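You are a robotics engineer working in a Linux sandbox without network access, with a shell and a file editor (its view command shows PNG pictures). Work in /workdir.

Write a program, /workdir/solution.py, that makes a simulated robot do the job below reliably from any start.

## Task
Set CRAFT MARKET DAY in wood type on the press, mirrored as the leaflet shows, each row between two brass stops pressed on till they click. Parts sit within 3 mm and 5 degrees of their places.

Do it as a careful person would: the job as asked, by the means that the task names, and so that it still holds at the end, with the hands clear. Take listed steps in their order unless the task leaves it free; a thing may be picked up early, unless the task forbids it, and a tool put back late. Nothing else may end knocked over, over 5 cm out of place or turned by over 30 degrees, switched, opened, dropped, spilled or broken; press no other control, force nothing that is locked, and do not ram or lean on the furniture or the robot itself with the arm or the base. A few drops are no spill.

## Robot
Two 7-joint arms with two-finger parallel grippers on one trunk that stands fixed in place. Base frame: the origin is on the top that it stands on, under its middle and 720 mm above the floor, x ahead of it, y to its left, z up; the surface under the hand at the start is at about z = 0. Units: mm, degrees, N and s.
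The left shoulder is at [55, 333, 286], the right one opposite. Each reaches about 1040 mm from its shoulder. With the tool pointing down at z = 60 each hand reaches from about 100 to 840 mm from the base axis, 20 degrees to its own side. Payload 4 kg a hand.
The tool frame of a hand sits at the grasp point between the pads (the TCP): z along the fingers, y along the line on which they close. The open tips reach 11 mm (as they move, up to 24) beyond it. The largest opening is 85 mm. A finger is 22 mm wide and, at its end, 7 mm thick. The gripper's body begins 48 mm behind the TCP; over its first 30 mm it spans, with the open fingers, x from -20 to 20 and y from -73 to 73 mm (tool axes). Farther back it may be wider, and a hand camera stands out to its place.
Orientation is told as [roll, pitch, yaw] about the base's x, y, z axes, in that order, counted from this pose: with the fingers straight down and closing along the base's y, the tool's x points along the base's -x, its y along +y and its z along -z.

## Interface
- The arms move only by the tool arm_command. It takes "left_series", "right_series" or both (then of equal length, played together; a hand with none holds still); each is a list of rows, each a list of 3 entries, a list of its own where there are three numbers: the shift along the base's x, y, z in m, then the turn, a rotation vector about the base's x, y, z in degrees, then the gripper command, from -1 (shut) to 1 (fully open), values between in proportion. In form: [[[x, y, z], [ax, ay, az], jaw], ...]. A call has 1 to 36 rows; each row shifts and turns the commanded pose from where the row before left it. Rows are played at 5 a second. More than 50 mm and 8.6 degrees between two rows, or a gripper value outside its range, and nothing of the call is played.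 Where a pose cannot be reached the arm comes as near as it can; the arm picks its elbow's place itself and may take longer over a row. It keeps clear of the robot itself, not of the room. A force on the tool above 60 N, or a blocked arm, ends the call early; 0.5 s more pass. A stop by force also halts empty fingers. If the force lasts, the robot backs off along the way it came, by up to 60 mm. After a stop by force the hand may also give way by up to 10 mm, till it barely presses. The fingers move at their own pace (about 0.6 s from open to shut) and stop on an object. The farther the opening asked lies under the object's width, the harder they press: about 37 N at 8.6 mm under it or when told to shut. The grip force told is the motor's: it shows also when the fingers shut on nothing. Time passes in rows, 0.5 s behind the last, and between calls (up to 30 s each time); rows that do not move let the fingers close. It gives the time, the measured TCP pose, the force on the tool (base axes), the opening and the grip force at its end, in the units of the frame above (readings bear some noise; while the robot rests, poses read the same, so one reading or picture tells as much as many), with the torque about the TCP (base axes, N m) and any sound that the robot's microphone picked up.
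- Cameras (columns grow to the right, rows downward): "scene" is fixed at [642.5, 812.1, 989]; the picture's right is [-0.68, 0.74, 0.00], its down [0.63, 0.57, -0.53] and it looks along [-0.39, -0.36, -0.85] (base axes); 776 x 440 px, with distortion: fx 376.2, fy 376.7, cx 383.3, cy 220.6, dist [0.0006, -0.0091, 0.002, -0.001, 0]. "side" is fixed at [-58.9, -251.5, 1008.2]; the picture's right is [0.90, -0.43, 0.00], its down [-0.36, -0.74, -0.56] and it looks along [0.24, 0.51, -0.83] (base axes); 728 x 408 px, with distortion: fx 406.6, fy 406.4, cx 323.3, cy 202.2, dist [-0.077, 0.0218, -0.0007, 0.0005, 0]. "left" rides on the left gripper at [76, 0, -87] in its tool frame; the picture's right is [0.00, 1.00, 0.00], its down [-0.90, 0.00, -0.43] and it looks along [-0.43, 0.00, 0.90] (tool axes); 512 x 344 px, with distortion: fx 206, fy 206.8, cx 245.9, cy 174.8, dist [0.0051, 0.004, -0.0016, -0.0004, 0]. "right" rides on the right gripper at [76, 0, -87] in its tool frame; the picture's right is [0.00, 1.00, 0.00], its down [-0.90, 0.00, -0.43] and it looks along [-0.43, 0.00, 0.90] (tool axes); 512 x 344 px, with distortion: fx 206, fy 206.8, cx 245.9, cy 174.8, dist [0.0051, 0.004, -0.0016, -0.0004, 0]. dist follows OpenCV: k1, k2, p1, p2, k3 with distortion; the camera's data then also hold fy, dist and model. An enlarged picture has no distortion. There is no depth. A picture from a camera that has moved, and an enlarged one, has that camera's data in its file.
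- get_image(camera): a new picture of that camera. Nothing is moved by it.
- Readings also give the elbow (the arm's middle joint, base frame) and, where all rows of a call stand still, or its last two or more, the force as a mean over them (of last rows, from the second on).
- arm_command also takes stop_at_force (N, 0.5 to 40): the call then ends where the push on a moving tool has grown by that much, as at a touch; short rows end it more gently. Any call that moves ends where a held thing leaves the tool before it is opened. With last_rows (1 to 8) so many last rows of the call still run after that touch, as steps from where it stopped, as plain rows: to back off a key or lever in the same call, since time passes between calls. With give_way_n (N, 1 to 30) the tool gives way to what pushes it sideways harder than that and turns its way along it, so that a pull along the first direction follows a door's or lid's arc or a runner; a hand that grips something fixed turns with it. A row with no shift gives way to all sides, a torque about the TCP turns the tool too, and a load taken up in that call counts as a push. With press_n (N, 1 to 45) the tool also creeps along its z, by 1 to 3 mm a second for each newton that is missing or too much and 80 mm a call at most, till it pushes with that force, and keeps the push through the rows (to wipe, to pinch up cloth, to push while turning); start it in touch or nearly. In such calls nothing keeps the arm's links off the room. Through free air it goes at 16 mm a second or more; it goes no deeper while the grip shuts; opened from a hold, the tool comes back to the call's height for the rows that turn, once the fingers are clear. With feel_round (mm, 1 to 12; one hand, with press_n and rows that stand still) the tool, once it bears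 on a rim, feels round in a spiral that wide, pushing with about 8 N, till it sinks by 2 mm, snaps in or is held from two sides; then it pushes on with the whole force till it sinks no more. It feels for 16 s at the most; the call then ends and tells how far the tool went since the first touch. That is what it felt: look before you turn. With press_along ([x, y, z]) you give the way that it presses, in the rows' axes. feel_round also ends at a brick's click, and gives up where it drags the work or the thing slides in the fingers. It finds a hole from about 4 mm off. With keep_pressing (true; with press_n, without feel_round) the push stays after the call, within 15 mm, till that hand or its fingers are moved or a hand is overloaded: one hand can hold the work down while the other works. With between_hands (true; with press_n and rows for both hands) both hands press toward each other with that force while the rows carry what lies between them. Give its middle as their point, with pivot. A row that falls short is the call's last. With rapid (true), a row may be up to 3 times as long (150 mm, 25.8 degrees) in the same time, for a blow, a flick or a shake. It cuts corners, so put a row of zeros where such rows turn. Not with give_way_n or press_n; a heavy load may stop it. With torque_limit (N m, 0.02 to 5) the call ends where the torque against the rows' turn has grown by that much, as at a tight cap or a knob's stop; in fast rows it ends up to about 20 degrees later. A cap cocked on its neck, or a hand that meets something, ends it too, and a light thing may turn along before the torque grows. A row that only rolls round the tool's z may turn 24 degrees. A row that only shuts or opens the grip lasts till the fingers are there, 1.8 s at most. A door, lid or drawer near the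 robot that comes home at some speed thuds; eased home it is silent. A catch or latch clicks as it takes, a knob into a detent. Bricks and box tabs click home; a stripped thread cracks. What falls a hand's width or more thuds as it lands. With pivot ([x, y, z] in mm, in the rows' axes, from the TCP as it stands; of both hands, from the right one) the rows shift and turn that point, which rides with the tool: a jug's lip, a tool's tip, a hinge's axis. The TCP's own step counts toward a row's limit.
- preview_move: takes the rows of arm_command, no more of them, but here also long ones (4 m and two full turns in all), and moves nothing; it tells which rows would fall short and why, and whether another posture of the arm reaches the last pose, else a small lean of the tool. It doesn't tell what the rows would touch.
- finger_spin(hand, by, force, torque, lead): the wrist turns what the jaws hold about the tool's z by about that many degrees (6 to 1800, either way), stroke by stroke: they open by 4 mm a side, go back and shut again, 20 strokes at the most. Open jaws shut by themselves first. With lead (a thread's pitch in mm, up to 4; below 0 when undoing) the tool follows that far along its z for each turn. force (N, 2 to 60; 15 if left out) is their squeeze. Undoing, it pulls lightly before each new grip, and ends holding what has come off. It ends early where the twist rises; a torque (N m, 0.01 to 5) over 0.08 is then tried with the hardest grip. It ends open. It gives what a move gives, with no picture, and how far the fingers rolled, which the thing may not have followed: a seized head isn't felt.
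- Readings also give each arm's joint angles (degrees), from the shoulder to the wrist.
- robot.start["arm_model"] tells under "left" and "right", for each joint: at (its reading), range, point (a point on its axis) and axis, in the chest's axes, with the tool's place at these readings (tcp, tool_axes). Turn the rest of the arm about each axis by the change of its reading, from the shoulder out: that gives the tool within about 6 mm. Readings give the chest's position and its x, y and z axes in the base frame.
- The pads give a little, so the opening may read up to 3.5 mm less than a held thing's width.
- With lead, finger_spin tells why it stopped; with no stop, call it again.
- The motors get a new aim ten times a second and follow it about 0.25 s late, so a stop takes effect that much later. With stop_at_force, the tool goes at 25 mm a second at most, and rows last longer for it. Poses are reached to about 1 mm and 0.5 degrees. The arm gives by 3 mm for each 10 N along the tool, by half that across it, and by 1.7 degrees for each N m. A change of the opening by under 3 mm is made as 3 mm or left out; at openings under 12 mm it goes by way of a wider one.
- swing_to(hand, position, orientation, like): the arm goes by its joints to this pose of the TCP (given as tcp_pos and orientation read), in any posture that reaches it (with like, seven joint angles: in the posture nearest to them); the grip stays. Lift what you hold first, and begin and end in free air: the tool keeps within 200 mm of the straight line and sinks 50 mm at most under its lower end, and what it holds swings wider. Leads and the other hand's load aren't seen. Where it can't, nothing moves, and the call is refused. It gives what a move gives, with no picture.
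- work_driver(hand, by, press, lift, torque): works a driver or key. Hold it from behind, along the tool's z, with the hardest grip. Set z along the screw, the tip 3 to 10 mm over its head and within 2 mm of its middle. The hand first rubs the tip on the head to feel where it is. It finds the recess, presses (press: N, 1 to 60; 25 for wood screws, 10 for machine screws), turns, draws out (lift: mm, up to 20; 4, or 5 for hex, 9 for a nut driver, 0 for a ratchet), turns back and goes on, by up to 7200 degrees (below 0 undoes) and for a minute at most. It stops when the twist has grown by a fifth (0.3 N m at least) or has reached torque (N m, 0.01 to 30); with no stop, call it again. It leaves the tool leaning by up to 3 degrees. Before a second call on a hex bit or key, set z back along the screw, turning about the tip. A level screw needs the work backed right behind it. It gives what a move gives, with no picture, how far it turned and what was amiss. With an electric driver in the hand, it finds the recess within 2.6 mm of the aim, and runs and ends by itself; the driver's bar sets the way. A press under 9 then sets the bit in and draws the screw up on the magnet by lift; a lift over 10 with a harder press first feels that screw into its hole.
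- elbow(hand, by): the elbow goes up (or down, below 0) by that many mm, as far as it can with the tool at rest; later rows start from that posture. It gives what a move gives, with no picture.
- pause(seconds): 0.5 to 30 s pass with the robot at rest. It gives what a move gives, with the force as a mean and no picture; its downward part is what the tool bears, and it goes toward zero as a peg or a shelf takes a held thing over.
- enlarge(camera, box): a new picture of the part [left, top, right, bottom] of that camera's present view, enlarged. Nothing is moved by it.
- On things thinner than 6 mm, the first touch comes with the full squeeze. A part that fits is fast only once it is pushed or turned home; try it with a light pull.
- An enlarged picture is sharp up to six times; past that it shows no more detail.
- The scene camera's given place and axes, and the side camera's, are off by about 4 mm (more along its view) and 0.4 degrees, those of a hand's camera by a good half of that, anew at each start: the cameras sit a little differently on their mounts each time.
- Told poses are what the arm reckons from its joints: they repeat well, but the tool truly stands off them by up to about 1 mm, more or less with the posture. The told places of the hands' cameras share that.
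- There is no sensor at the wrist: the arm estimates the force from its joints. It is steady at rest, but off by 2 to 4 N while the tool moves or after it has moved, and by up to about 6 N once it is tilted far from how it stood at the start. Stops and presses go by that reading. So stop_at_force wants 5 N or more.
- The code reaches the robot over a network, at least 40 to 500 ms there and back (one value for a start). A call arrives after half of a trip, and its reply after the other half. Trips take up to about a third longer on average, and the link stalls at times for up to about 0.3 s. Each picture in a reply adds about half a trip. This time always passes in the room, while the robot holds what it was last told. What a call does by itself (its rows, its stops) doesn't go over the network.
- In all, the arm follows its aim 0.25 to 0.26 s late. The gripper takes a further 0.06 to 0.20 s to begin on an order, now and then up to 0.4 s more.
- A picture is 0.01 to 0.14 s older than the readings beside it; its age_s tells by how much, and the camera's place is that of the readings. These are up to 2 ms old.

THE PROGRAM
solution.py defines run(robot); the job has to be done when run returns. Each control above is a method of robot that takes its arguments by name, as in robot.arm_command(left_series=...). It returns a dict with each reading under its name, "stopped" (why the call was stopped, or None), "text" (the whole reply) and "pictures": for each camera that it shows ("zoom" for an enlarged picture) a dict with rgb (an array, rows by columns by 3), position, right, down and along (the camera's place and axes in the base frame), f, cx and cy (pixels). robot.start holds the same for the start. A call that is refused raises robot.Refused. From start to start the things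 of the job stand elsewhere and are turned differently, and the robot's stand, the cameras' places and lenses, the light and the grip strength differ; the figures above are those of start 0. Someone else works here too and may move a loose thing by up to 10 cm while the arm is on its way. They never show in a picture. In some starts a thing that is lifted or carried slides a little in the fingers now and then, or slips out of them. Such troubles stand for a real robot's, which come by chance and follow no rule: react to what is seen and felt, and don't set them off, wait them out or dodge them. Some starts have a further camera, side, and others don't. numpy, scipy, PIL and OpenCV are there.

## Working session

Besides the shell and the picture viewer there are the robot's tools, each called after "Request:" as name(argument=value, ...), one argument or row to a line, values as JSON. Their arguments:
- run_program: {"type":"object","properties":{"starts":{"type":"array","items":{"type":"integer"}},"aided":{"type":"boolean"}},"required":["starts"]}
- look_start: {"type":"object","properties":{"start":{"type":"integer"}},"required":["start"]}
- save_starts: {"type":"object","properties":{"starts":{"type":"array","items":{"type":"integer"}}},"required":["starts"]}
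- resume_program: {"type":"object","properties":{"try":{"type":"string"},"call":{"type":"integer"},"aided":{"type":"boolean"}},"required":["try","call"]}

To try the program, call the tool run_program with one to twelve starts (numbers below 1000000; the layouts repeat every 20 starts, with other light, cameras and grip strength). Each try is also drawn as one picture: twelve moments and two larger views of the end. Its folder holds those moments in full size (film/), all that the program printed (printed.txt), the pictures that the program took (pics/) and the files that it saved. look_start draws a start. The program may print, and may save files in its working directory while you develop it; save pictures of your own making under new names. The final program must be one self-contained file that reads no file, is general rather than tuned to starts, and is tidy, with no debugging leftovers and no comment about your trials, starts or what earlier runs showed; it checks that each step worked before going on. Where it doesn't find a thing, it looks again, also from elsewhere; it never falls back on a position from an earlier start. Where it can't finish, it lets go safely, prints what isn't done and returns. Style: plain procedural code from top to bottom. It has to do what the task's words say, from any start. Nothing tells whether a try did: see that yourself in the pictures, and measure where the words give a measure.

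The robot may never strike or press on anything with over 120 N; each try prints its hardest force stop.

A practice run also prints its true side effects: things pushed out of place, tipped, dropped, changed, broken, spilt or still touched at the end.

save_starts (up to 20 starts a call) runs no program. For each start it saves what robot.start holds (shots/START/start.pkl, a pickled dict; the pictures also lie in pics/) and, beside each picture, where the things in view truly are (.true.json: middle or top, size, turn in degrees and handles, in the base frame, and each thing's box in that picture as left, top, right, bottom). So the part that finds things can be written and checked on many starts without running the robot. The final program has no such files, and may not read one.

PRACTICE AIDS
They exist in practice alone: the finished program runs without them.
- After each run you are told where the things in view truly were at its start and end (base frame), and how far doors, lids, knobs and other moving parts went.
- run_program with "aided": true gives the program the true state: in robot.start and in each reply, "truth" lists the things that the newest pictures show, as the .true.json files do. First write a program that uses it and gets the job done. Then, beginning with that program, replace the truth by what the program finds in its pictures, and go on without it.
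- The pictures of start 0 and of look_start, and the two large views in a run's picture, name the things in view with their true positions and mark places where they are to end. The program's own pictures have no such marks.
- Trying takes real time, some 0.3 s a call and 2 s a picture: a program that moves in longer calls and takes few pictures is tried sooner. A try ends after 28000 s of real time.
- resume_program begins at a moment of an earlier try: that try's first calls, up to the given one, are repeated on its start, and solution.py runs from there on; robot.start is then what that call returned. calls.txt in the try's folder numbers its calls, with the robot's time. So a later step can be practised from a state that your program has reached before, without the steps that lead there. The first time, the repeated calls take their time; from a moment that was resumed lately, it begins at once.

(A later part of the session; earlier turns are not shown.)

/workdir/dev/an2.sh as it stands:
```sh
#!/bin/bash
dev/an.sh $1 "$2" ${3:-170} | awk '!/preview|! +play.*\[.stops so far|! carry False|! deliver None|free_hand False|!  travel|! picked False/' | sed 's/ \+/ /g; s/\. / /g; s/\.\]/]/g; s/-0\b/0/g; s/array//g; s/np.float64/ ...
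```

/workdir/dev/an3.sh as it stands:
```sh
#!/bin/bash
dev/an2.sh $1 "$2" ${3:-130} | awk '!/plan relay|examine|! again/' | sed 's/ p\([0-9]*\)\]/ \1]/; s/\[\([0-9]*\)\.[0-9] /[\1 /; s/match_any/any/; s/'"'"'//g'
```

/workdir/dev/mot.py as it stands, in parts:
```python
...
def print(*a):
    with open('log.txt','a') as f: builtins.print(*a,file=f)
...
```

Request:
run_program(
  starts=[108,109,110,112,114,115,117,119,126,136,138,121],
)

```text
start 108: the program ran to its end; ended at 956 s after 661 calls; force stops 0; side effects: none; picture: runs/041_start108/film.png
truly, at the start (base frame, mm): wooden letter c middle [206.0, 774.0, 12.0], turned -117.0 degrees; wooden letter r middle [403.0, -110.0, 12.0], turned -82.0 degrees; wooden letter a middle [380.0, 693.0, 12.0], turned -108.0 degrees; wooden letter f middle [241.0, -137.0, 12.0], turned 21.0 degrees; wooden letter t middle [101.0, 688.0, 12.0], turned -115.0 degrees; wooden letter m middle [103.0, 111.0, 12.0], turned -96.0 degrees; wooden letter a middle [359.0, 827.0, 12.0], turned 69.0 degrees; wooden letter r middle [212.0, -28.0, 12.0], turned -114.0 degrees; wooden letter k middle [185.0, 653.0, 12.0], turned -69.0 degrees; wooden letter e middle [415.0, 6.0, 12.0], turned -126.0 degrees; wooden letter t middle [327.0, 625.0, 12.0], turned -99.0 degrees; wooden letter d middle [231.0, 56.0, 12.0], turned -90.0 degrees; wooden letter a middle [91.0, 188.0, 12.0], turned -102.0 degrees; wooden letter y middle [133.0, 583.0, 12.0], turned -75.0 degrees; brass stop middle [226.0, 121.0, 7.0], turned 157.0 degrees; brass stop middle [389.0, 105.0, 7.0], turned -64.0 degrees
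truly, at the end (base frame, mm): wooden letter c middle [362.0, 286.0, 32.0], turned -90.0 degrees; wooden letter r middle [362.0, 318.0, 32.0], turned -90.0 degrees; wooden letter a middle [218.0, 346.0, 32.0], turned -90.0 degrees; wooden letter f middle [362.0, 386.0, 32.0], turned -90.0 degrees; wooden letter t middle [290.0, 442.0, 32.0], turned -90.0 degrees; wooden letter m middle [290.0, 266.0, 32.0], turned -90.0 degrees; wooden letter a middle [362.0, 354.0, 32.0], turned -90.0 degrees; wooden letter r middle [290.0, 345.0, 32.0], turned -90.0 degrees; wooden letter k middle [290.0, 380.0, 32.0], turned -90.0 degrees; wooden letter e middle [290.0, 413.0, 32.0], turned -90.0 degrees; wooden letter t middle [362.0, 413.0, 32.0], turned -90.0 degrees; wooden letter d middle [218.0, 309.0, 32.0], turned -90.0 degrees; wooden letter a middle [290.0, 309.0, 32.0], turned -90.0 degrees; wooden letter y middle [218.0, 386.0, 32.0], turned -90.0 degrees; brass stop middle [290.0, 233.0, 32.0], turned 171.0 degrees; brass stop middle [218.0, 281.0, 32.0], turned -63.0 degrees

start 109: the program ran to its end; ended at 864 s after 692 calls; force stops 0; side effects: none; picture: runs/041_start109/film.png
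truly, at the start (base frame, mm): wooden letter c middle [194.0, 817.0, 12.0], turned -109.0 degrees; wooden letter r middle [402.0, -48.0, 12.0], turned -119.0 degrees; wooden letter a middle [393.0, 697.0, 12.0], turned -120.0 degrees; wooden letter f middle [164.0, -99.0, 12.0], turned -87.0 degrees; wooden letter t middle [176.0, 747.0, 12.0], turned -105.0 degrees; wooden letter m middle [174.0, -19.0, 12.0], turned -115.0 degrees; wooden letter a middle [280.0, 793.0, 12.0], turned -127.0 degrees; wooden letter r middle [293.0, -11.0, 12.0], turned -100.0 degrees; wooden letter k middle [282.0, 699.0, 12.0], turned -92.0 degrees; wooden letter e middle [469.0, 58.0, 12.0], turned -81.0 degrees; wooden letter t middle [209.0, 680.0, 12.0], turned -104.0 degrees; wooden letter d middle [243.0, 50.0, 12.0], turned -99.0 degrees; wooden letter a middle [75.0, 88.0, 12.0], turned 83.0 degrees; wooden letter y middle [135.0, 659.0, 12.0], turned -78.0 degrees; brass stop middle [139.0, 154.0, 7.0], turned 56.0 degrees; brass stop middle [282.0, 128.0, 7.0], turned -80.0 degrees
truly, at the end (base frame, mm): wooden letter c middle [362.0, 285.0, 32.0], turned -90.0 degrees; wooden letter r middle [362.0, 318.0, 32.0], turned -90.0 degrees; wooden letter a middle [362.0, 355.0, 32.0], turned -90.0 degrees; wooden letter f middle [362.0, 387.0, 32.0], turned -90.0 degrees; wooden letter t middle [290.0, 442.0, 32.0], turned -90.0 degrees; wooden letter m middle [290.0, 266.0, 32.0], turned -90.0 degrees; wooden letter a middle [218.0, 346.0, 32.0], turned -90.0 degrees; wooden letter r middle [290.0, 346.0, 32.0], turned -90.0 degrees; wooden letter k middle [290.0, 381.0, 32.0], turned -90.0 degrees; wooden letter e middle [290.0, 413.0, 32.0], turned -90.0 degrees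; wooden letter t middle [362.0, 414.0, 32.0], turned -90.0 degrees; wooden letter d middle [218.0, 309.0, 32.0], turned -90.0 degrees; wooden letter a middle [290.0, 309.0, 32.0], turned -90.0 degrees; wooden letter y middle [218.0, 387.0, 32.0], turned -90.0 degrees; brass stop middle [290.0, 233.0, 32.0], turned -19.0 degrees; brass stop middle [218.0, 281.0, 32.0], turned -170.0 degrees

start 110: the program ran to its end; ended at 843 s after 690 calls; force stops 0; side effects: none; picture: runs/041_start110/film.png
truly, at the start (base frame, mm): wooden letter c middle [167.0, 772.0, 12.0], turned -84.0 degrees; wooden letter r middle [387.0, -86.0, 12.0], turned -102.0 degrees; wooden letter a middle [364.0, 723.0, 12.0], turned 53.0 degrees; wooden letter f middle [107.0, -114.0, 12.0], turned -114.0 degrees; wooden letter t middle [210.0, 671.0, 12.0], turned -62.0 degrees; wooden letter m middle [207.0, -15.0, 12.0], turned -115.0 degrees; wooden letter a middle [319.0, 796.0, 12.0], turned -106.0 degrees; wooden letter r middle [307.0, -38.0, 12.0], turned -93.0 degrees; wooden letter k middle [284.0, 692.0, 12.0], turned -90.0 degrees; wooden letter e middle [445.0, 43.0, 12.0], turned -120.0 degrees; wooden letter t middle [364.0, 655.0, 12.0], turned -106.0 degrees; wooden letter d middle [177.0, 61.0, 12.0], turned -96.0 degrees; wooden letter a middle [93.0, 107.0, 12.0], turned 61.0 degrees; wooden letter y middle [83.0, 630.0, 12.0], turned -115.0 degrees; brass stop middle [231.0, 123.0, 7.0], turned -115.0 degrees; brass stop middle [299.0, 142.0, 7.0], turned -85.0 degrees
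truly, at the end (base frame, mm): wooden letter c middle [362.0, 285.0, 32.0], turned -90.0 degrees; wooden letter r middle [362.0, 317.0, 32.0], turned -90.0 degrees; wooden letter a middle [362.0, 353.0, 32.0], turned -90.0 degrees; wooden letter f middle [362.0, 386.0, 32.0], turned -90.0 degrees; wooden letter t middle [362.0, 414.0, 32.0], turned -90.0 degrees; wooden letter m middle [290.0, 266.0, 32.0], turned -90.0 degrees; wooden letter a middle [218.0, 346.0, 32.0], turned -90.0 degrees; wooden letter r middle [290.0, 345.0, 32.0], turned -90.0 degrees; wooden letter k middle [290.0, 380.0, 32.0], turned -90.0 degrees; wooden letter e middle [290.0, 413.0, 32.0], turned -90.0 degrees; wooden letter t middle [290.0, 442.0, 32.0], turned -90.0 degrees; wooden letter d middle [218.0, 309.0, 32.0], turned -90.0 degrees; wooden letter a middle [290.0, 309.0, 32.0], turned -90.0 degrees; wooden letter y middle [218.0, 386.0, 32.0], turned -90.0 degrees; brass stop middle [218.0, 281.0, 32.0], turned -85.0 degrees; brass stop middle [290.0, 233.0, 32.0], turned -55.0 degrees

start 112: the program ran to its end; ended at 1198 s after 733 calls; force stops 0; side effects: none; picture: runs/041_start112/film.png
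truly, at the start (base frame, mm): wooden letter c middle [51.0, 714.0, 12.0], turned -93.0 degrees; wooden letter r middle [363.0, -145.0, 12.0], turned -77.0 degrees; wooden letter a middle [370.0, 573.0, 12.0], turned -8.0 degrees; wooden letter f middle [197.0, -190.0, 12.0], turned -77.0 degrees; wooden letter t middle [134.0, 635.0, 12.0], turned -90.0 degrees; wooden letter m middle [100.0, -59.0, 12.0], turned 64.0 degrees; wooden letter a middle [296.0, 729.0, 12.0], turned 79.0 degrees; wooden letter r middle [227.0, -87.0, 12.0], turned -74.0 degrees; wooden letter k middle [270.0, 645.0, 12.0], turned -101.0 degrees; wooden letter e middle [319.0, -38.0, 12.0], turned -76.0 degrees; wooden letter t middle [240.0, 586.0, 12.0], turned -87.0 degrees; wooden letter d middle [200.0, -17.0, 12.0], turned -87.0 degrees; wooden letter a middle [160.0, 62.0, 12.0], turned -87.0 degrees; wooden letter y middle [48.0, 573.0, 12.0], turned -116.0 degrees; brass stop middle [75.0, 93.0, 7.0], turned -128.0 degrees; brass stop middle [223.0, 76.0, 7.0], turned -54.0 degrees
truly, at the end (base frame, mm): wooden letter c middle [312.0, 235.0, 32.0], turned -90.0 degrees; wooden letter r middle [240.0, 296.0, 32.0], turned -90.0 degrees; wooden letter a middle [240.0, 258.0, 32.0], turned -90.0 degrees; wooden letter f middle [312.0, 336.0, 32.0], turned -90.0 degrees; wooden letter t middle [240.0, 392.0, 32.0], turned -90.0 degrees; wooden letter m middle [240.0, 216.0, 32.0], turned -90.0 degrees; wooden letter a middle [168.0, 296.0, 32.0], turned -90.0 degrees; wooden letter r middle [312.0, 267.0, 32.0], turned -90.0 degrees; wooden letter k middle [240.0, 332.0, 32.0], turned -90.0 degrees; wooden letter e middle [240.0, 364.0, 32.0], turned -90.0 degrees; wooden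 letter t middle [312.0, 364.0, 32.0], turned -91.0 degrees; wooden letter d middle [168.0, 259.0, 32.0], turned -90.0 degrees; wooden letter a middle [312.0, 304.0, 32.0], turned -90.0 degrees; wooden letter y middle [168.0, 336.0, 32.0], turned -90.0 degrees; brass stop middle [168.0, 231.0, 32.0], turned -127.0 degrees; brass stop middle [312.0, 210.0, 32.0], turned -9.0 degrees

start 114: the program ran to its end; ended at 1193 s after 874 calls; force stops 0; side effects: none; picture: runs/041_start114/film.png
truly, at the start (base frame, mm): wooden letter c middle [280.0, 709.0, 12.0], turned -63.0 degrees; wooden letter r middle [275.0, -137.0, 12.0], turned -64.0 degrees; wooden letter a middle [360.0, 711.0, 12.0], turned -65.0 degrees; wooden letter f middle [129.0, -70.0, 12.0], turned -87.0 degrees; wooden letter t middle [133.0, 707.0, 12.0], turned -177.0 degrees; wooden letter m middle [122.0, 37.0, 12.0], turned -96.0 degrees; wooden letter a middle [380.0, 781.0, 12.0], turned 85.0 degrees; wooden letter r middle [272.0, 3.0, 12.0], turned -104.0 degrees; wooden letter k middle [211.0, 638.0, 12.0], turned -100.0 degrees; wooden letter e middle [426.0, 3.0, 12.0], turned -90.0 degrees; wooden letter t middle [282.0, 631.0, 12.0], turned -96.0 degrees; wooden letter d middle [248.0, 63.0, 12.0], turned -91.0 degrees; wooden letter a middle [94.0, 151.0, 12.0], turned -99.0 degrees; wooden letter y middle [76.0, 606.0, 12.0], turned -84.0 degrees; brass stop middle [203.0, 118.0, 7.0], turned -58.0 degrees; brass stop middle [295.0, 122.0, 7.0], turned -101.0 degrees
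truly, at the end (base frame, mm): wooden letter c middle [362.0, 285.0, 32.0], turned -90.0 degrees; wooden letter r middle [290.0, 344.0, 32.0], turned -90.0 degrees; wooden letter a middle [362.0, 353.0, 32.0], turned -90.0 degrees; wooden letter f middle [362.0, 385.0, 32.0], turned -90.0 degrees; wooden letter t middle [362.0, 413.0, 32.0], turned -90.0 degrees; wooden letter m middle [290.0, 266.0, 32.0], turned -90.0 degrees; wooden letter a middle [218.0, 346.0, 32.0], turned -90.0 degrees; wooden letter r middle [362.0, 317.0, 32.0], turned -90.0 degrees; wooden letter k middle [290.0, 379.0, 32.0], turned -90.0 degrees; wooden letter e middle [290.0, 412.0, 32.0], turned -90.0 degrees; wooden letter t middle [290.0, 442.0, 32.0], turned -90.0 degrees; wooden letter d middle [218.0, 309.0, 32.0], turned -90.0 degrees; wooden letter a middle [290.0, 308.0, 32.0], turned -90.0 degrees; wooden letter y middle [218.0, 387.0, 32.0], turned -90.0 degrees; brass stop middle [218.0, 281.0, 32.0], turned -28.0 degrees; brass stop middle [362.0, 260.0, 32.0], turned -162.0 degrees

start 115: the program ran to its end; ended at 1038 s after 743 calls; force stops 0; side effects: none; picture: runs/041_start115/film.png
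truly, at the start (base frame, mm): wooden letter c middle [60.0, 689.0, 12.0], turned 97.0 degrees; wooden letter r middle [312.0, -182.0, 12.0], turned -52.0 degrees; wooden letter a middle [357.0, 601.0, 12.0], turned -49.0 degrees; wooden letter f middle [88.0, -175.0, 12.0], turned -97.0 degrees; wooden letter t middle [23.0, 590.0, 12.0], turned 164.0 degrees; wooden letter m middle [116.0, -81.0, 12.0], turned -86.0 degrees; wooden letter a middle [366.0, 690.0, 12.0], turned -64.0 degrees; wooden letter r middle [253.0, -110.0, 12.0], turned -107.0 degrees; wooden letter k middle [242.0, 669.0, 12.0], turned -79.0 degrees; wooden letter e middle [339.0, -31.0, 12.0], turned -62.0 degrees; wooden letter t middle [239.0, 580.0, 12.0], turned -98.0 degrees; wooden letter d middle [253.0, 9.0, 12.0], turned -174.0 degrees; wooden letter a middle [128.0, -4.0, 12.0], turned -66.0 degrees; wooden letter y middle [152.0, 592.0, 12.0], turned -84.0 degrees; brass stop middle [79.0, 117.0, 7.0], turned -58.0 degrees; brass stop middle [239.0, 70.0, 7.0], turned -88.0 degrees
truly, at the end (base frame, mm): wooden letter c middle [312.0, 235.0, 32.0], turned -90.0 degrees; wooden letter r middle [312.0, 268.0, 32.0], turned -90.0 degrees; wooden letter a middle [312.0, 304.0, 32.0], turned -91.0 degrees; wooden letter f middle [312.0, 336.0, 32.0], turned -90.0 degrees; wooden letter t middle [240.0, 391.0, 32.0], turned -89.0 degrees; wooden letter m middle [240.0, 216.0, 32.0], turned -90.0 degrees; wooden letter a middle [240.0, 258.0, 32.0], turned -90.0 degrees; wooden letter r middle [240.0, 294.0, 32.0], turned -90.0 degrees; wooden letter k middle [240.0, 329.0, 32.0], turned -90.0 degrees; wooden letter e middle [240.0, 363.0, 32.0], turned -89.0 degrees; wooden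 letter t middle [312.0, 363.0, 32.0], turned -90.0 degrees; wooden letter d middle [168.0, 259.0, 32.0], turned -90.0 degrees; wooden letter a middle [168.0, 296.0, 32.0], turned -90.0 degrees; wooden letter y middle [168.0, 336.0, 32.0], turned -90.0 degrees; brass stop middle [168.0, 231.0, 32.0], turned 104.0 degrees; brass stop middle [240.0, 183.0, 32.0], turned -164.0 degrees

start 117: the program ran to its end; ended at 1135 s after 766 calls; force stops 0; side effects: none; picture: runs/041_start117/film.png
truly, at the start (base frame, mm): wooden letter c middle [64.0, 747.0, 12.0], turned -76.0 degrees; wooden letter r middle [261.0, -133.0, 12.0], turned 59.0 degrees; wooden letter a middle [344.0, 633.0, 12.0], turned -106.0 degrees; wooden letter f middle [150.0, -145.0, 12.0], turned -89.0 degrees; wooden letter t middle [60.0, 552.0, 12.0], turned -85.0 degrees; wooden letter m middle [79.0, -93.0, 12.0], turned -86.0 degrees; wooden letter a middle [296.0, 738.0, 12.0], turned -94.0 degrees; wooden letter r middle [178.0, -75.0, 12.0], turned -101.0 degrees; wooden letter k middle [158.0, 575.0, 12.0], turned 144.0 degrees; wooden letter e middle [436.0, 78.0, 12.0], turned -102.0 degrees; wooden letter t middle [249.0, 609.0, 12.0], turned -82.0 degrees; wooden letter d middle [206.0, 9.0, 12.0], turned -55.0 degrees; wooden letter a middle [124.0, 21.0, 12.0], turned -75.0 degrees; wooden letter y middle [79.0, 611.0, 12.0], turned -71.0 degrees; brass stop middle [135.0, 76.0, 7.0], turned 81.0 degrees; brass stop middle [340.0, 83.0, 7.0], turned -92.0 degrees
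truly, at the end (base frame, mm): wooden letter c middle [312.0, 236.0, 32.0], turned -90.0 degrees; wooden letter r middle [312.0, 268.0, 32.0], turned -90.0 degrees; wooden letter a middle [168.0, 296.0, 32.0], turned -90.0 degrees; wooden letter f middle [312.0, 336.0, 32.0], turned -90.0 degrees; wooden letter t middle [240.0, 391.0, 32.0], turned -90.0 degrees; wooden letter m middle [240.0, 216.0, 32.0], turned -90.0 degrees; wooden letter a middle [312.0, 304.0, 32.0], turned -90.0 degrees; wooden letter r middle [240.0, 296.0, 32.0], turned -90.0 degrees; wooden letter k middle [240.0, 331.0, 32.0], turned -90.0 degrees; wooden letter e middle [240.0, 363.0, 32.0], turned -90.0 degrees; wooden letter t middle [312.0, 364.0, 32.0], turned -90.0 degrees; wooden letter d middle [168.0, 259.0, 32.0], turned -90.0 degrees; wooden letter a middle [240.0, 259.0, 32.0], turned -90.0 degrees; wooden letter y middle [168.0, 336.0, 32.0], turned -90.0 degrees; brass stop middle [168.0, 231.0, 32.0], turned 110.0 degrees; brass stop middle [312.0, 210.0, 32.0], turned -106.0 degrees

start 119: the program ran to its end; ended at 1030 s after 738 calls; force stops 0; side effects: none; picture: runs/041_start119/film.png
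truly, at the start (base frame, mm): wooden letter c middle [128.0, 743.0, 12.0], turned -180.0 degrees; wooden letter r middle [320.0, -93.0, 12.0], turned -98.0 degrees; wooden letter a middle [376.0, 668.0, 12.0], turned -14.0 degrees; wooden letter f middle [329.0, -37.0, 12.0], turned -104.0 degrees; wooden letter t middle [287.0, 730.0, 12.0], turned -74.0 degrees; wooden letter m middle [88.0, -23.0, 12.0], turned 163.0 degrees; wooden letter a middle [313.0, 817.0, 12.0], turned -159.0 degrees; wooden letter r middle [211.0, -30.0, 12.0], turned -45.0 degrees; wooden letter k middle [181.0, 644.0, 12.0], turned -104.0 degrees; wooden letter e middle [450.0, 3.0, 12.0], turned -103.0 degrees; wooden letter t middle [261.0, 650.0, 12.0], turned -75.0 degrees; wooden letter d middle [188.0, 95.0, 12.0], turned -102.0 degrees; wooden letter a middle [101.0, 180.0, 12.0], turned -83.0 degrees; wooden letter y middle [82.0, 528.0, 12.0], turned -102.0 degrees; brass stop middle [131.0, 261.0, 7.0], turned -40.0 degrees; brass stop middle [405.0, 111.0, 7.0], turned -82.0 degrees
truly, at the end (base frame, mm): wooden letter c middle [362.0, 285.0, 32.0], turned -90.0 degrees; wooden letter r middle [290.0, 345.0, 32.0], turned -90.0 degrees; wooden letter a middle [362.0, 353.0, 32.0], turned -90.0 degrees; wooden letter f middle [362.0, 386.0, 32.0], turned -90.0 degrees; wooden letter t middle [290.0, 440.0, 32.0], turned -90.0 degrees; wooden letter m middle [290.0, 266.0, 32.0], turned -90.0 degrees; wooden letter a middle [218.0, 347.0, 32.0], turned -90.0 degrees; wooden letter r middle [362.0, 317.0, 32.0], turned -90.0 degrees; wooden letter k middle [290.0, 380.0, 32.0], turned -90.0 degrees; wooden letter e middle [290.0, 412.0, 32.0], turned -90.0 degrees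; wooden letter t middle [362.0, 414.0, 32.0], turned -90.0 degrees; wooden letter d middle [218.0, 309.0, 32.0], turned -90.0 degrees; wooden letter a middle [290.0, 309.0, 32.0], turned -90.0 degrees; wooden letter y middle [218.0, 387.0, 32.0], turned -90.0 degrees; brass stop middle [290.0, 233.0, 32.0], turned 96.0 degrees; brass stop middle [218.0, 281.0, 32.0], turned -142.0 degrees

start 126: the program ran to its end; ended at 857 s after 693 calls; force stops 0; side effects: none; picture: runs/041_start126/film.png
truly, at the start (base frame, mm): wooden letter c middle [184.0, 101.0, 12.0], turned -78.0 degrees; wooden letter r middle [332.0, -833.0, 12.0], turned -90.0 degrees; wooden letter a middle [361.0, -16.0, 12.0], turned -67.0 degrees; wooden letter f middle [200.0, -856.0, 12.0], turned -106.0 degrees; wooden letter t middle [241.0, 5.0, 12.0], turned -109.0 degrees; wooden letter m middle [124.0, -716.0, 12.0], turned -63.0 degrees; wooden letter a middle [292.0, 135.0, 12.0], turned -87.0 degrees; wooden letter r middle [242.0, -736.0, 12.0], turned -117.0 degrees; wooden letter k middle [213.0, -52.0, 12.0], turned -89.0 degrees; wooden letter e middle [319.0, -655.0, 12.0], turned -103.0 degrees; wooden letter t middle [325.0, -130.0, 12.0], turned -80.0 degrees; wooden letter d middle [391.0, -603.0, 12.0], turned -95.0 degrees; wooden letter a middle [110.0, -617.0, 12.0], turned -97.0 degrees; wooden letter y middle [101.0, -192.0, 12.0], turned -60.0 degrees; brass stop middle [120.0, -565.0, 7.0], turned -105.0 degrees; brass stop middle [224.0, -582.0, 7.0], turned -78.0 degrees
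truly, at the end (base frame, mm): wooden letter c middle [362.0, -415.0, 32.0], turned -90.0 degrees; wooden letter r middle [290.0, -354.0, 32.0], turned -90.0 degrees; wooden letter a middle [362.0, -345.0, 32.0], turned -90.0 degrees; wooden letter f middle [362.0, -312.0, 32.0], turned -90.0 degrees; wooden letter t middle [290.0, -259.0, 32.0], turned -90.0 degrees; wooden letter m middle [290.0, -435.0, 32.0], turned -90.0 degrees; wooden letter a middle [218.0, -354.0, 32.0], turned -90.0 degrees; wooden letter r middle [362.0, -382.0, 32.0], turned -90.0 degrees; wooden letter k middle [290.0, -319.0, 32.0], turned -90.0 degrees; wooden letter e middle [290.0, -287.0, 32.0], turned -90.0 degrees; wooden letter t middle [362.0, -285.0, 32.0], turned -90.0 degrees; wooden letter d middle [218.0, -391.0, 32.0], turned -90.0 degrees; wooden letter a middle [290.0, -392.0, 32.0], turned -90.0 degrees; wooden letter y middle [218.0, -314.0, 32.0], turned -90.0 degrees; brass stop middle [218.0, -282.0, 32.0], turned 135.0 degrees; brass stop middle [290.0, -467.0, 32.0], turned -168.0 degrees

start 136: the program ran to its end; ended at 864 s after 752 calls; force stops 0; side effects: none; picture: runs/041_start136/film.png
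truly, at the start (base frame, mm): wooden letter c middle [686.0, 187.0, 12.0], turned 170.0 degrees; wooden letter r middle [-122.0, -30.0, 12.0], turned -143.0 degrees; wooden letter a middle [655.0, -56.0, 12.0], turned -121.0 degrees; wooden letter f middle [-84.0, 136.0, 12.0], turned 178.0 degrees; wooden letter t middle [777.0, 17.0, 12.0], turned -171.0 degrees; wooden letter m middle [88.0, 155.0, 12.0], turned 171.0 degrees; wooden letter a middle [816.0, -68.0, 12.0], turned -177.0 degrees; wooden letter r middle [-12.0, 120.0, 12.0], turned -157.0 degrees; wooden letter k middle [739.0, -68.0, 12.0], turned 48.0 degrees; wooden letter e middle [78.0, -185.0, 12.0], turned 168.0 degrees; wooden letter t middle [669.0, 78.0, 12.0], turned -175.0 degrees; wooden letter d middle [96.0, -5.0, 12.0], turned 138.0 degrees; wooden letter a middle [71.0, 80.0, 12.0], turned -51.0 degrees; wooden letter y middle [593.0, 199.0, 12.0], turned 179.0 degrees; brass stop middle [166.0, 167.0, 7.0], turned -164.0 degrees; brass stop middle [150.0, 51.0, 7.0], turned 180.0 degrees
truly, at the end (base frame, mm): wooden letter c middle [285.0, -62.0, 32.0], turned 180.0 degrees; wooden letter r middle [346.0, 10.0, 32.0], turned -180.0 degrees; wooden letter a middle [355.0, -62.0, 32.0], turned -180.0 degrees; wooden letter f middle [388.0, -62.0, 32.0], turned -180.0 degrees; wooden letter t middle [443.0, 10.0, 32.0], turned 180.0 degrees; wooden letter m middle [266.0, 10.0, 32.0], turned -180.0 degrees; wooden letter a middle [347.0, 82.0, 32.0], turned -180.0 degrees; wooden letter r middle [318.0, -62.0, 32.0], turned 180.0 degrees; wooden letter k middle [381.0, 10.0, 32.0], turned -180.0 degrees; wooden letter e middle [414.0, 10.0, 32.0], turned 180.0 degrees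; wooden letter t middle [416.0, -62.0, 32.0], turned -180.0 degrees; wooden letter d middle [309.0, 82.0, 32.0], turned -180.0 degrees; wooden letter a middle [310.0, 10.0, 32.0], turned -180.0 degrees; wooden letter y middle [388.0, 82.0, 32.0], turned 180.0 degrees; brass stop middle [233.0, 10.0, 32.0], turned -43.0 degrees; brass stop middle [260.0, -62.0, 32.0], turned 165.0 degrees

start 138: the program ran to its end; ended at 1051 s after 793 calls; force stops 0; side effects: none; picture: runs/041_start138/film.png
truly, at the start (base frame, mm): wooden letter c middle [817.0, 112.0, 12.0], turned 161.0 degrees; wooden letter r middle [-55.0, -101.0, 12.0], turned -163.0 degrees; wooden letter a middle [582.0, 19.0, 12.0], turned 176.0 degrees; wooden letter f middle [-123.0, 12.0, 12.0], turned 163.0 degrees; wooden letter t middle [745.0, 83.0, 12.0], turned -105.0 degrees; wooden letter m middle [-20.0, 187.0, 12.0], turned 166.0 degrees; wooden letter a middle [821.0, -61.0, 12.0], turned 161.0 degrees; wooden letter r middle [-33.0, 112.0, 12.0], turned 164.0 degrees; wooden letter k middle [753.0, 1.0, 12.0], turned 165.0 degrees; wooden letter e middle [40.0, -87.0, 12.0], turned 93.0 degrees; wooden letter t middle [593.0, 113.0, 12.0], turned -163.0 degrees; wooden letter d middle [126.0, -29.0, 12.0], turned 171.0 degrees; wooden letter a middle [62.0, 167.0, 12.0], turned -172.0 degrees; wooden letter y middle [633.0, 215.0, 12.0], turned 166.0 degrees; brass stop middle [138.0, 184.0, 7.0], turned 143.0 degrees; brass stop middle [140.0, -91.0, 7.0], turned -153.0 degrees
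truly, at the end (base frame, mm): wooden letter c middle [286.0, -62.0, 32.0], turned -180.0 degrees; wooden letter r middle [344.0, 10.0, 32.0], turned -179.0 degrees; wooden letter a middle [354.0, -62.0, 32.0], turned -180.0 degrees; wooden letter f middle [386.0, -62.0, 32.0], turned -180.0 degrees; wooden letter t middle [442.0, 10.0, 32.0], turned -180.0 degrees; wooden letter m middle [266.0, 10.0, 32.0], turned -179.0 degrees; wooden letter a middle [346.0, 82.0, 32.0], turned -180.0 degrees; wooden letter r middle [318.0, -62.0, 32.0], turned -180.0 degrees; wooden letter k middle [379.0, 10.0, 32.0], turned -179.0 degrees; wooden letter e middle [411.0, 10.0, 32.0], turned -179.0 degrees; wooden letter t middle [415.0, -62.0, 32.0], turned -180.0 degrees; wooden letter d middle [309.0, 82.0, 32.0], turned -180.0 degrees; wooden letter a middle [308.0, 10.0, 32.0], turned -179.0 degrees; wooden letter y middle [387.0, 82.0, 32.0], turned 180.0 degrees; brass stop middle [418.0, 82.0, 32.0], turned 158.0 degrees; brass stop middle [260.0, -62.0, 32.0], turned -62.0 degrees

start 121: the program ran to its end; ended at 1748 s after 1269 calls; force stops 0; side effects: none; picture: runs/041_start121/film.png
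truly, at the start (base frame, mm): wooden letter c middle [31.0, 657.0, 12.0], turned -109.0 degrees; wooden letter r middle [241.0, -167.0, 12.0], turned -57.0 degrees; wooden letter a middle [309.0, 669.0, 12.0], turned -62.0 degrees; wooden letter f middle [115.0, -161.0, 12.0], turned -93.0 degrees; wooden letter t middle [31.0, 565.0, 12.0], turned -101.0 degrees; wooden letter m middle [72.0, -93.0, 12.0], turned -65.0 degrees; wooden letter a middle [326.0, 753.0, 12.0], turned -90.0 degrees; wooden letter r middle [297.0, -90.0, 12.0], turned 156.0 degrees; wooden letter k middle [230.0, 693.0, 12.0], turned -70.0 degrees; wooden letter e middle [446.0, 66.0, 12.0], turned -129.0 degrees; wooden letter t middle [312.0, 589.0, 12.0], turned -127.0 degrees; wooden letter d middle [214.0, -9.0, 12.0], turned -83.0 degrees; wooden letter a middle [107.0, 38.0, 12.0], turned -97.0 degrees; wooden letter y middle [131.0, 607.0, 12.0], turned -85.0 degrees; brass stop middle [179.0, 82.0, 7.0], turned -104.0 degrees; brass stop middle [226.0, 93.0, 7.0], turned -93.0 degrees
truly, at the end (base frame, mm): wooden letter c middle [312.0, 235.0, 32.0], turned -90.0 degrees; wooden letter r middle [240.0, 296.0, 32.0], turned -90.0 degrees; wooden letter a middle [312.0, 304.0, 32.0], turned -90.0 degrees; wooden letter f middle [312.0, 338.0, 32.0], turned -90.0 degrees; wooden letter t middle [240.0, 393.0, 32.0], turned -90.0 degrees; wooden letter m middle [240.0, 216.0, 32.0], turned -90.0 degrees; wooden letter a middle [168.0, 296.0, 32.0], turned -90.0 degrees; wooden letter r middle [312.0, 268.0, 32.0], turned -90.0 degrees; wooden letter k middle [240.0, 331.0, 32.0], turned -90.0 degrees; wooden letter e middle [240.0, 363.0, 32.0], turned -90.0 degrees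; wooden letter t middle [312.0, 365.0, 32.0], turned -90.0 degrees; wooden letter d middle [168.0, 259.0, 32.0], turned -90.0 degrees; wooden letter a middle [240.0, 260.0, 32.0], turned -90.0 degrees; wooden letter y middle [168.0, 337.0, 32.0], turned -90.0 degrees; brass stop middle [312.0, 210.0, 32.0], turned -89.0 degrees; brass stop middle [240.0, 183.0, 32.0], turned 126.0 degrees
Gave up: Trouble("a part that is needed can't be found or reached")
Not done: the left stop of DAY
```

```bash
cd /workdir; grep -h WARNING runs/041_start*/log.txt | sed 's/^[^!]*//' | cut -c1-200 | sort | uniq -c | sort -rn | head; for d in runs/041_start*; do echo -n "${d#runs/041_start}: snaps $(grep -c snap $d/log.txt) slips $(grep -c SLIP $d/log.txt); "; done; echo; dev/an3.sh 041 121 150 | head -50
```

```text
108: snaps 6 slips 0; 109: snaps 6 slips 0; 110: snaps 6 slips 0; 112: snaps 6 slips 0; 114: snaps 6 slips 2; 115: snaps 6 slips 0; 117: snaps 6 slips 0; 119: snaps 6 slips 0; 121: snaps 5 slips 2; 126: snaps 6 slips 0; 136: snaps 6 slips 0; 138: snaps 6 slips 0; 
== runs/041_start121
 # right stop of CRAFT
[108 12] ! play SLIP (stop, ([90., 72., 88., 0., 0., 0]), 0.0, 0.0)
[110 12] ! play right [90 72 88 0 0 0] [-1.0, 1.0, -1.2] 0.0 []
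[136 16] ! take_back the right stop of CRAFT
[136 16] ! doubt stop
[294 32] ! play SLIP (stop, ([91., 71., 87., -150., 0., 0]), 0.0, 0.0)
[296 32] ! play right [91 72 88 -150 0 0] [0.9, 0.2, 0.2] 0.0 []
[325 36] ! take_back the right stop of CRAFT
[325 36] ! doubt stop
[352 40] !any [stop, stop] [110 50 22] [37, 38, 39] (stop, ([291.8, 189.9, 29.4]), 84, 0.84)
[450 50] !stray stop [103 52 28 2 84 3] lean 84 low 18.4
 # A of DAY
 # left stop of DAY
[1415 158] !any [stop] [532 212 22] [155, 156, 157] None
[1443 163] !any [stop] [534 310 22] [160, 161, 162] None
[1495 170] !any [stop] [546 206 22] [167, 168, 169] None
[1537 174] !any [stop] [540 296 22] [171, 172, 173] None
[1593 181] !any [stop] [534 208 22] [178, 179, 180] None
[1635 186] !any [stop] [536 210 22] [183, 184, 185] None
[1677 190] !any [stop] [524 300 22] [187, 188, 189] None
[1739 198] !any [stop] [524 300 22] [195, 196, 197] None
[1739 198] !plan None stop
[1739 198] ! Traceback (most recent call last):
[1748 198] END
```

View /workdir/runs/041_start121/film.png

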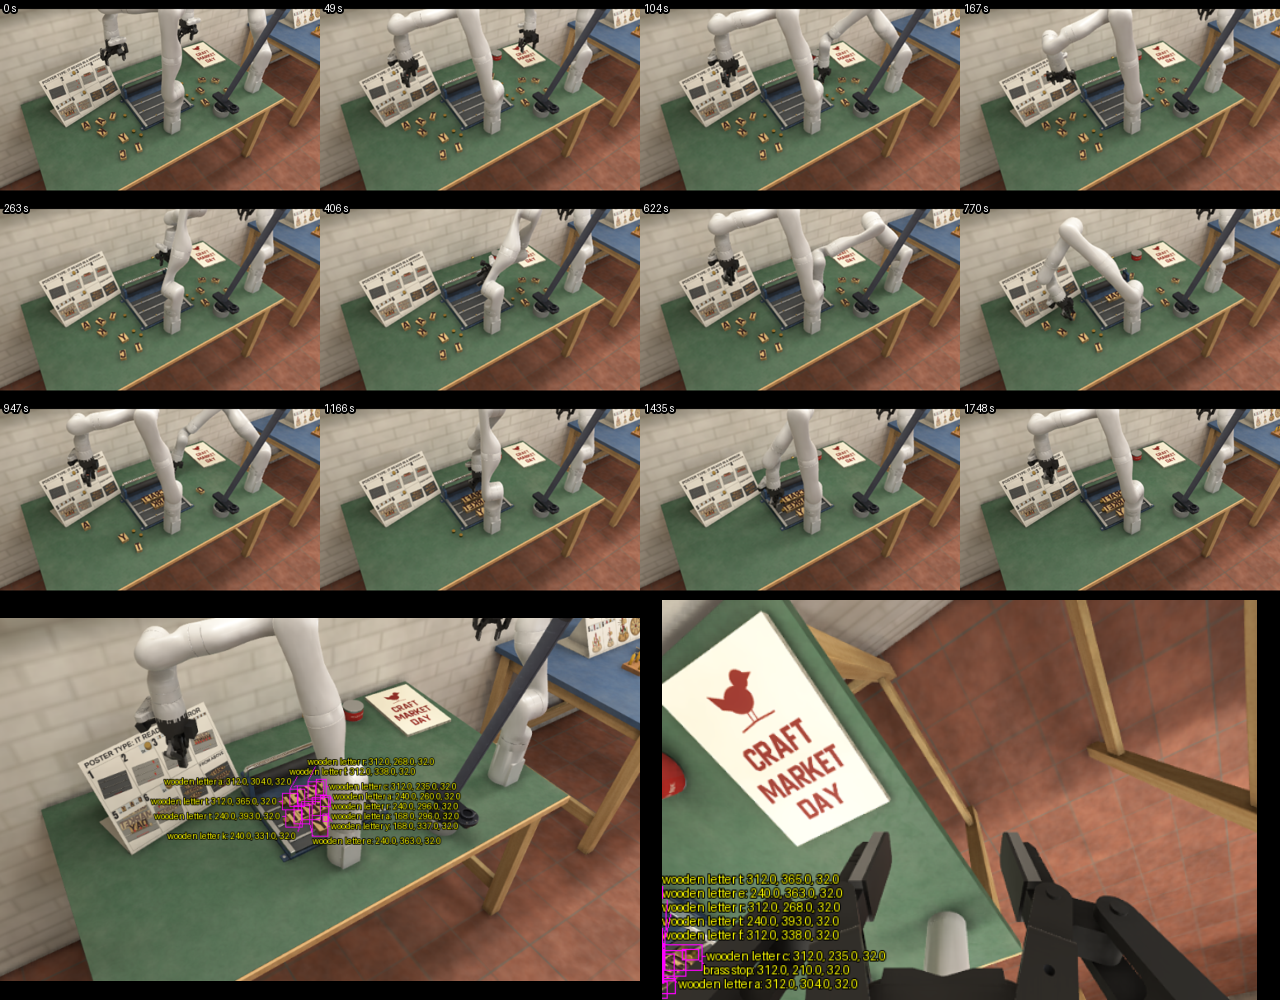

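```bash
cd /workdir && awk '/STEP the right stop of CRAFT/{f=1} f{print} /STEP the right stop of MARKET/{if(f)exit}' runs/041_start121/log.txt | grep -v "travel\|elbow\|    fit" | cut -c1-175 | head -48; cat dev/v1.py | cut -c1-200; cat dev/crop.py | cut -c1-200
```

```text
[  86.5  125 p11] STEP the right stop of CRAFT
[  86.5  129 p11]  plan stop right 0.43 20 [ 0.  0. 27.  0.  0.  0.] [248. 103.  27. -60.  -0.   0.] [90. 72. 52.  0.  0.  0.]
[  99.9  147 p12]   again stop [ 0.54 -1.46  0.22  0.03  0.01  0.  ]
[ 103.9  150 p12]     play right {'stop_at_force': 8} [ 0.21 -0.64 -0.62] [0.2, -0.8, 0.0] 28.0 []
[ 106.2  154 p12]   picked True 19.6 [-0.1  -0.12 -0.22 -0.25  0.16 -0.02]
[ 108.8  159 p12] ! play SLIP ('stop', array([90., 72., 88.,  0.,  0., -0.]), 0.0, 0.0)
[ 110.4  159 p12] !   play right [90. 72. 88. -0.  0. -0.] [-1.0, 1.0, -1.2] 0.0 []
[ 110.4  159 p12] ! carry False
[ 113.3  162 p13]   in_place stop False [0. 0. 0. 0. 0. 0.]
[ 125.8  178 p14]  scan [90. 72. 32.] True [] 19 [[516.0, 202.0]]
[ 125.8  178 p14]   in_place stop False [0. 0. 0. 0. 0. 0.]
[ 131.4  185 p15]  scan [90. 72. 32.] True [] 19 [[516.0, 202.0]]
[ 131.4  185 p15]   in_place stop False [0. 0. 0. 0. 0. 0.]
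[ 136.3  191 p16]  scan [90. 72. 32.] True [] 19 [[516.0, 202.0]]
[ 136.3  191 p16]   in_place stop False [0. 0. 0. 0. 0. 0.]
[ 136.3  191 p16] ! take_back the right stop of CRAFT
[ 136.3  191 p16] ! doubt stop
[ 146.3  204 p17]  scan [90. 72. 20.] True ['stop'] 19 [[516.0, 202.0]]
[ 149.7  211 p18]  scan [90. 72. 20.] True ['stop'] 19 [[516.0, 202.0]]
[ 161.3  226 p19]  scan [ 75. 158.  25.] True ['stop'] 19 [[516.0, 202.0]]
[ 164.3  232 p20]  scan [-0. -0. 20.] True ['stop'] 19 [[516.0, 202.0]]
[ 176.7  250 p21]  scan [ 75. 192.  25.] True ['stop'] 19 [[516.0, 202.0]]
[ 188.7  264 p22]  scan [-75. 158.  25.] True ['stop'] 19 [[516.0, 202.0]]
[ 201.6  281 p23]  scan [-75. 192.  25.] True ['stop'] 19 [[-214.0, 364.0], [516.0, 202.0]]
[ 212.9  295 p24]  scan [  90. -170.   20.] True ['stop'] 19 [[-214.0, 364.0], [516.0, 202.0]]
[ 227.2  307 p25]  scan [330. 110.  20.] True ['stop'] 19 [[510.0, 176.0], [-214.0, 364.0], [516.0, 202.0]]
[ 229.6  312 p26]  scan [ 330. -120.   20.] True ['stop'] 19 [[510.0, 176.0], [-214.0, 364.0], [516.0, 202.0]]
[ 249.2  332 p27]  scan [ 250. -230.   20.] True ['stop'] 19 [[510.0, 176.0], [-214.0, 364.0], [516.0, 202.0]]
[ 249.2  332 p27] ! examine [-214.  364.]
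[ 249.2  332 p27]  scan [-214.  364.   22.] False ['stop'] 19 [[510.0, 176.0], [-214.0, 364.0], [516.0, 202.0]]
[ 249.2  332 p27]  scan [-214.  364.   22.] False ['stop'] 19 [[510.0, 176.0], [-214.0, 364.0], [516.0, 202.0]]
[ 249.2  332 p27]  scan [-214.  364.   22.] False ['stop'] 19 [[510.0, 176.0], [-214.0, 364.0], [516.0, 202.0]]
[ 253.3  340 p28]  scan [90. 72. 20.] True ['stop'] 19 [[510.0, 176.0], [-214.0, 364.0], [516.0, 202.0]]
[ 263.7  352 p29]  scan [90. 72. 20.] True ['stop'] 19 [[510.0, 176.0], [-214.0, 364.0], [516.0, 202.0]]
[ 269.8  358 p30]  scan [ 75. 158.  25.] True ['stop'] 19 [[510.0, 176.0], [-214.0, 364.0], [516.0, 202.0]]
[ 272.2  362 p31]  scan [-0. -0. 20.] True ['stop'] 19 [[510.0, 176.0], [-214.0, 364.0], [516.0, 202.0]]
[ 272.2  362 p31] STEP the right stop of CRAFT
[ 272.2  363 p31]  plan stop right 0.44 20 [ 0.  0. 27.  0.  0.  0.] [ 207.  -15.   27. -150.   -0.   -0.] [  90.   72.   52. -150.    0.    0.]
[ 286.1  379 p32]   again stop [ 0.63  0.16 -0.04  0.02  0.01  0.  ]
[ 290.2  383 p32]     play right {'stop_at_force': 8} [ 1.2   1.24 -1.38] [1.2, -1.2, -0.9] 28.0 []
[ 292.7  387 p32]   picked True 19.6 [-0.23 -0.06 -0.61 -0.14  0.09  0.03]
[ 294.5  393 p32] ! play SLIP ('stop', array([  91.,   71.,   87., -150.,    0.,    0.]), 0.0, 0.0)
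[ 296.1  393 p32] !   play right [  91.   72.   88. -150.    0.    0.] [-0.9, 0.2, -0.2] 0.0 []
[ 296.1  393 p32] ! carry False
[ 299.0  398 p33]   in_place stop False [0. 0. 0. 0. 0. 0.]
[ 309.7  407 p34]  scan [90. 72. 32.] True ['stop'] 18 [[108.0, 50.0], [510.0, 176.0], [-214.0, 364.0], [516.0, 202.0]]
[ 309.7  407 p34]   in_place stop False [0. 0. 0. 0. 0. 0.]
[ 314.8  412 p35]  scan [90. 72. 32.] True ['stop'] 18 [[110.0, 54.0], [510.0, 176.0], [-214.0, 364.0], [516.0, 202.0]]
exec(open('/workdir/dev/lib.py').read())
# usage: v1.py run "[(start,i),...]" cols [scale] [mask]
run=sys.argv[1];ims=[];cache={};k=float(sys.argv[4]) if len(sys.argv)>4 else 1
for s,i in eval(sys.argv[2]):
    P=cache.setdefault(s,None) or R(run,s);cache[s]=P
    r=P[i];pic=pic_of(r)
    items=[(pose,part_edges(kk)(pic,pose),(0,0,255)) for kk,pose in r['loose']]+[(pose,e,(255,0,0)) for pose,e in r['fits']]
    im=draw(pic,items,k=k,mask=len(sys.argv)>5);cv2.putText(im,f'{s}/{i}',(5,20),0,.6,(255,255,0),2);ims.append(im)
sheet(ims,int(sys.argv[3]) if len(sys.argv)>3 else 3,'/workdir/dev/a.png')
exec(open('/workdir/dev/lib.py').read())
# usage: crop.py run "[(start,i,(x,y,z) base or None),...]" cols half_mm
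run=sys.argv[1];ims=[];cache={};half=float(sys.argv[4]) if len(sys.argv)>4 else 30
for s,i,p in eval(sys.argv[2]):
    P=cache.setdefault(s,None) or R(run,s);cache[s]=P
    r=P[i];pic=pic_of(r)
    p=apply(pic.tool,(0,0,15)) if p is None else apply(r['press'],p)
    c=project(pic,np.array(p,float));k=125/(half*pic.focal[0]/norm(pic.pose[:3,3]-p))
    M=np.array([[k,0,125-k*c[0]],[0,k,125-k*c[1]]]);im=cv2.warpAffine(pic.rgb,M,(250,250),flags=cv2.INTER_CUBIC).clip(0,255).astype(np.uint8)
    cv2.putText(im,f'{s}/{i}',(5,20),0,.6,(255,255,0),2);ims.append(im)
sheet(ims,int(sys.argv[3]),'/workdir/dev/a.png')
```

```bash
cd /workdir && python3 dev/v1.py 041 "[(121,i) for i in (12,13,14,18,20,21,22,24,19)]" 3 0.62 && python3 -c "
import cv2;print(cv2.imread('dev/a.png').shape)"
```

```text
(645, 951, 3)
```

View /workdir/dev/a.png

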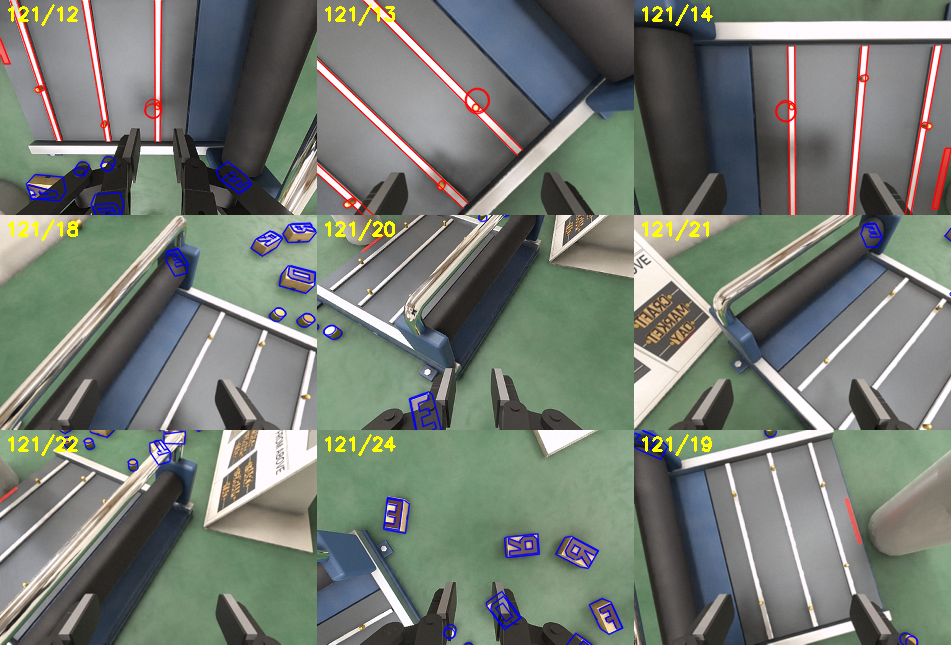

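```bash
cd /workdir && ls runs/041_start121/film | head -20; grep -n "left the tool" runs/041_start121/calls.txt | cut -c1-300; sed -n 66,80p runs/041_start121/calls.txt | cut -c1-150; python3 - <<'E'
import cv2,glob
fs=sorted(glob.glob('/workdir/runs/041_start121/film/*'))
ims=[cv2.imread(f) for f in fs];print([i.shape for i in ims][:3])
a=[cv2.resize(ims[k][40:380,150:650],None,fx=1.3,fy=1.3,interpolation=cv2.INTER_CUBIC) for k in (3,11)]
cv2.imwrite('/workdir/dev/a.png',cv2.hconcat(a))
E
```

```text
00_0s.png
01_49s.png
02_104s.png
03_167s.png
04_263s.png
05_406s.png
06_622s.png
07_770s.png
08_947s.png
09_1166s.png
10_1435s.png
11_1748s.png
66 104.9 s arm_command
67 106.2 s arm_command
68 106.4 s preview_move
69 108.8 s arm_command
70 110.4 s pause
71 111.2 s arm_command
72 112.3 s arm_command
73 113.3 s arm_command
74 113.4 s enlarge
75 113.6 s preview_move
76 117.0 s arm_command
77 119.3 s arm_command
78 119.4 s preview_move
79 122.2 s arm_command
80 124.0 s arm_command
[(400, 640, 3), (400, 640, 3), (400, 640, 3)]
```

View /workdir/dev/a.png

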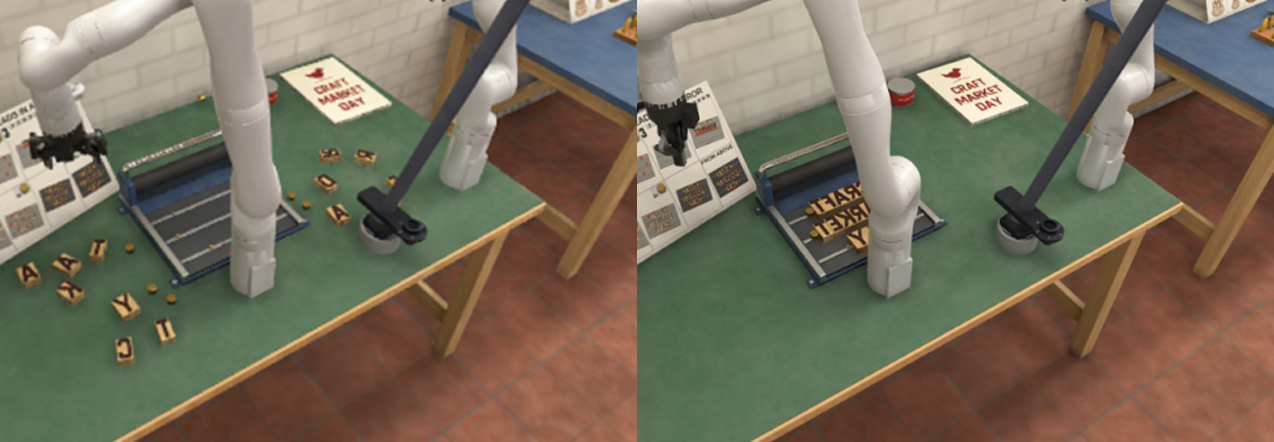

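```bash
cd /workdir && python3 - <<'E'
import cv2,glob,numpy as np
fs=sorted(glob.glob('/workdir/runs/041_start121/film/*'))
ims=[cv2.resize(cv2.imread(f)[85:145,266:366],None,fx=3,fy=3,interpolation=cv2.INTER_CUBIC) for f in fs]
for i,f in zip(ims,fs): cv2.putText(i,f.split('/')[-1],(3,14),0,.5,(0,0,0),1)
cv2.imwrite('/workdir/dev/a.png',cv2.vconcat([cv2.hconcat(ims[k:k+4]) for k in (0,4,8)]))
E
```

```text
(no output)
```

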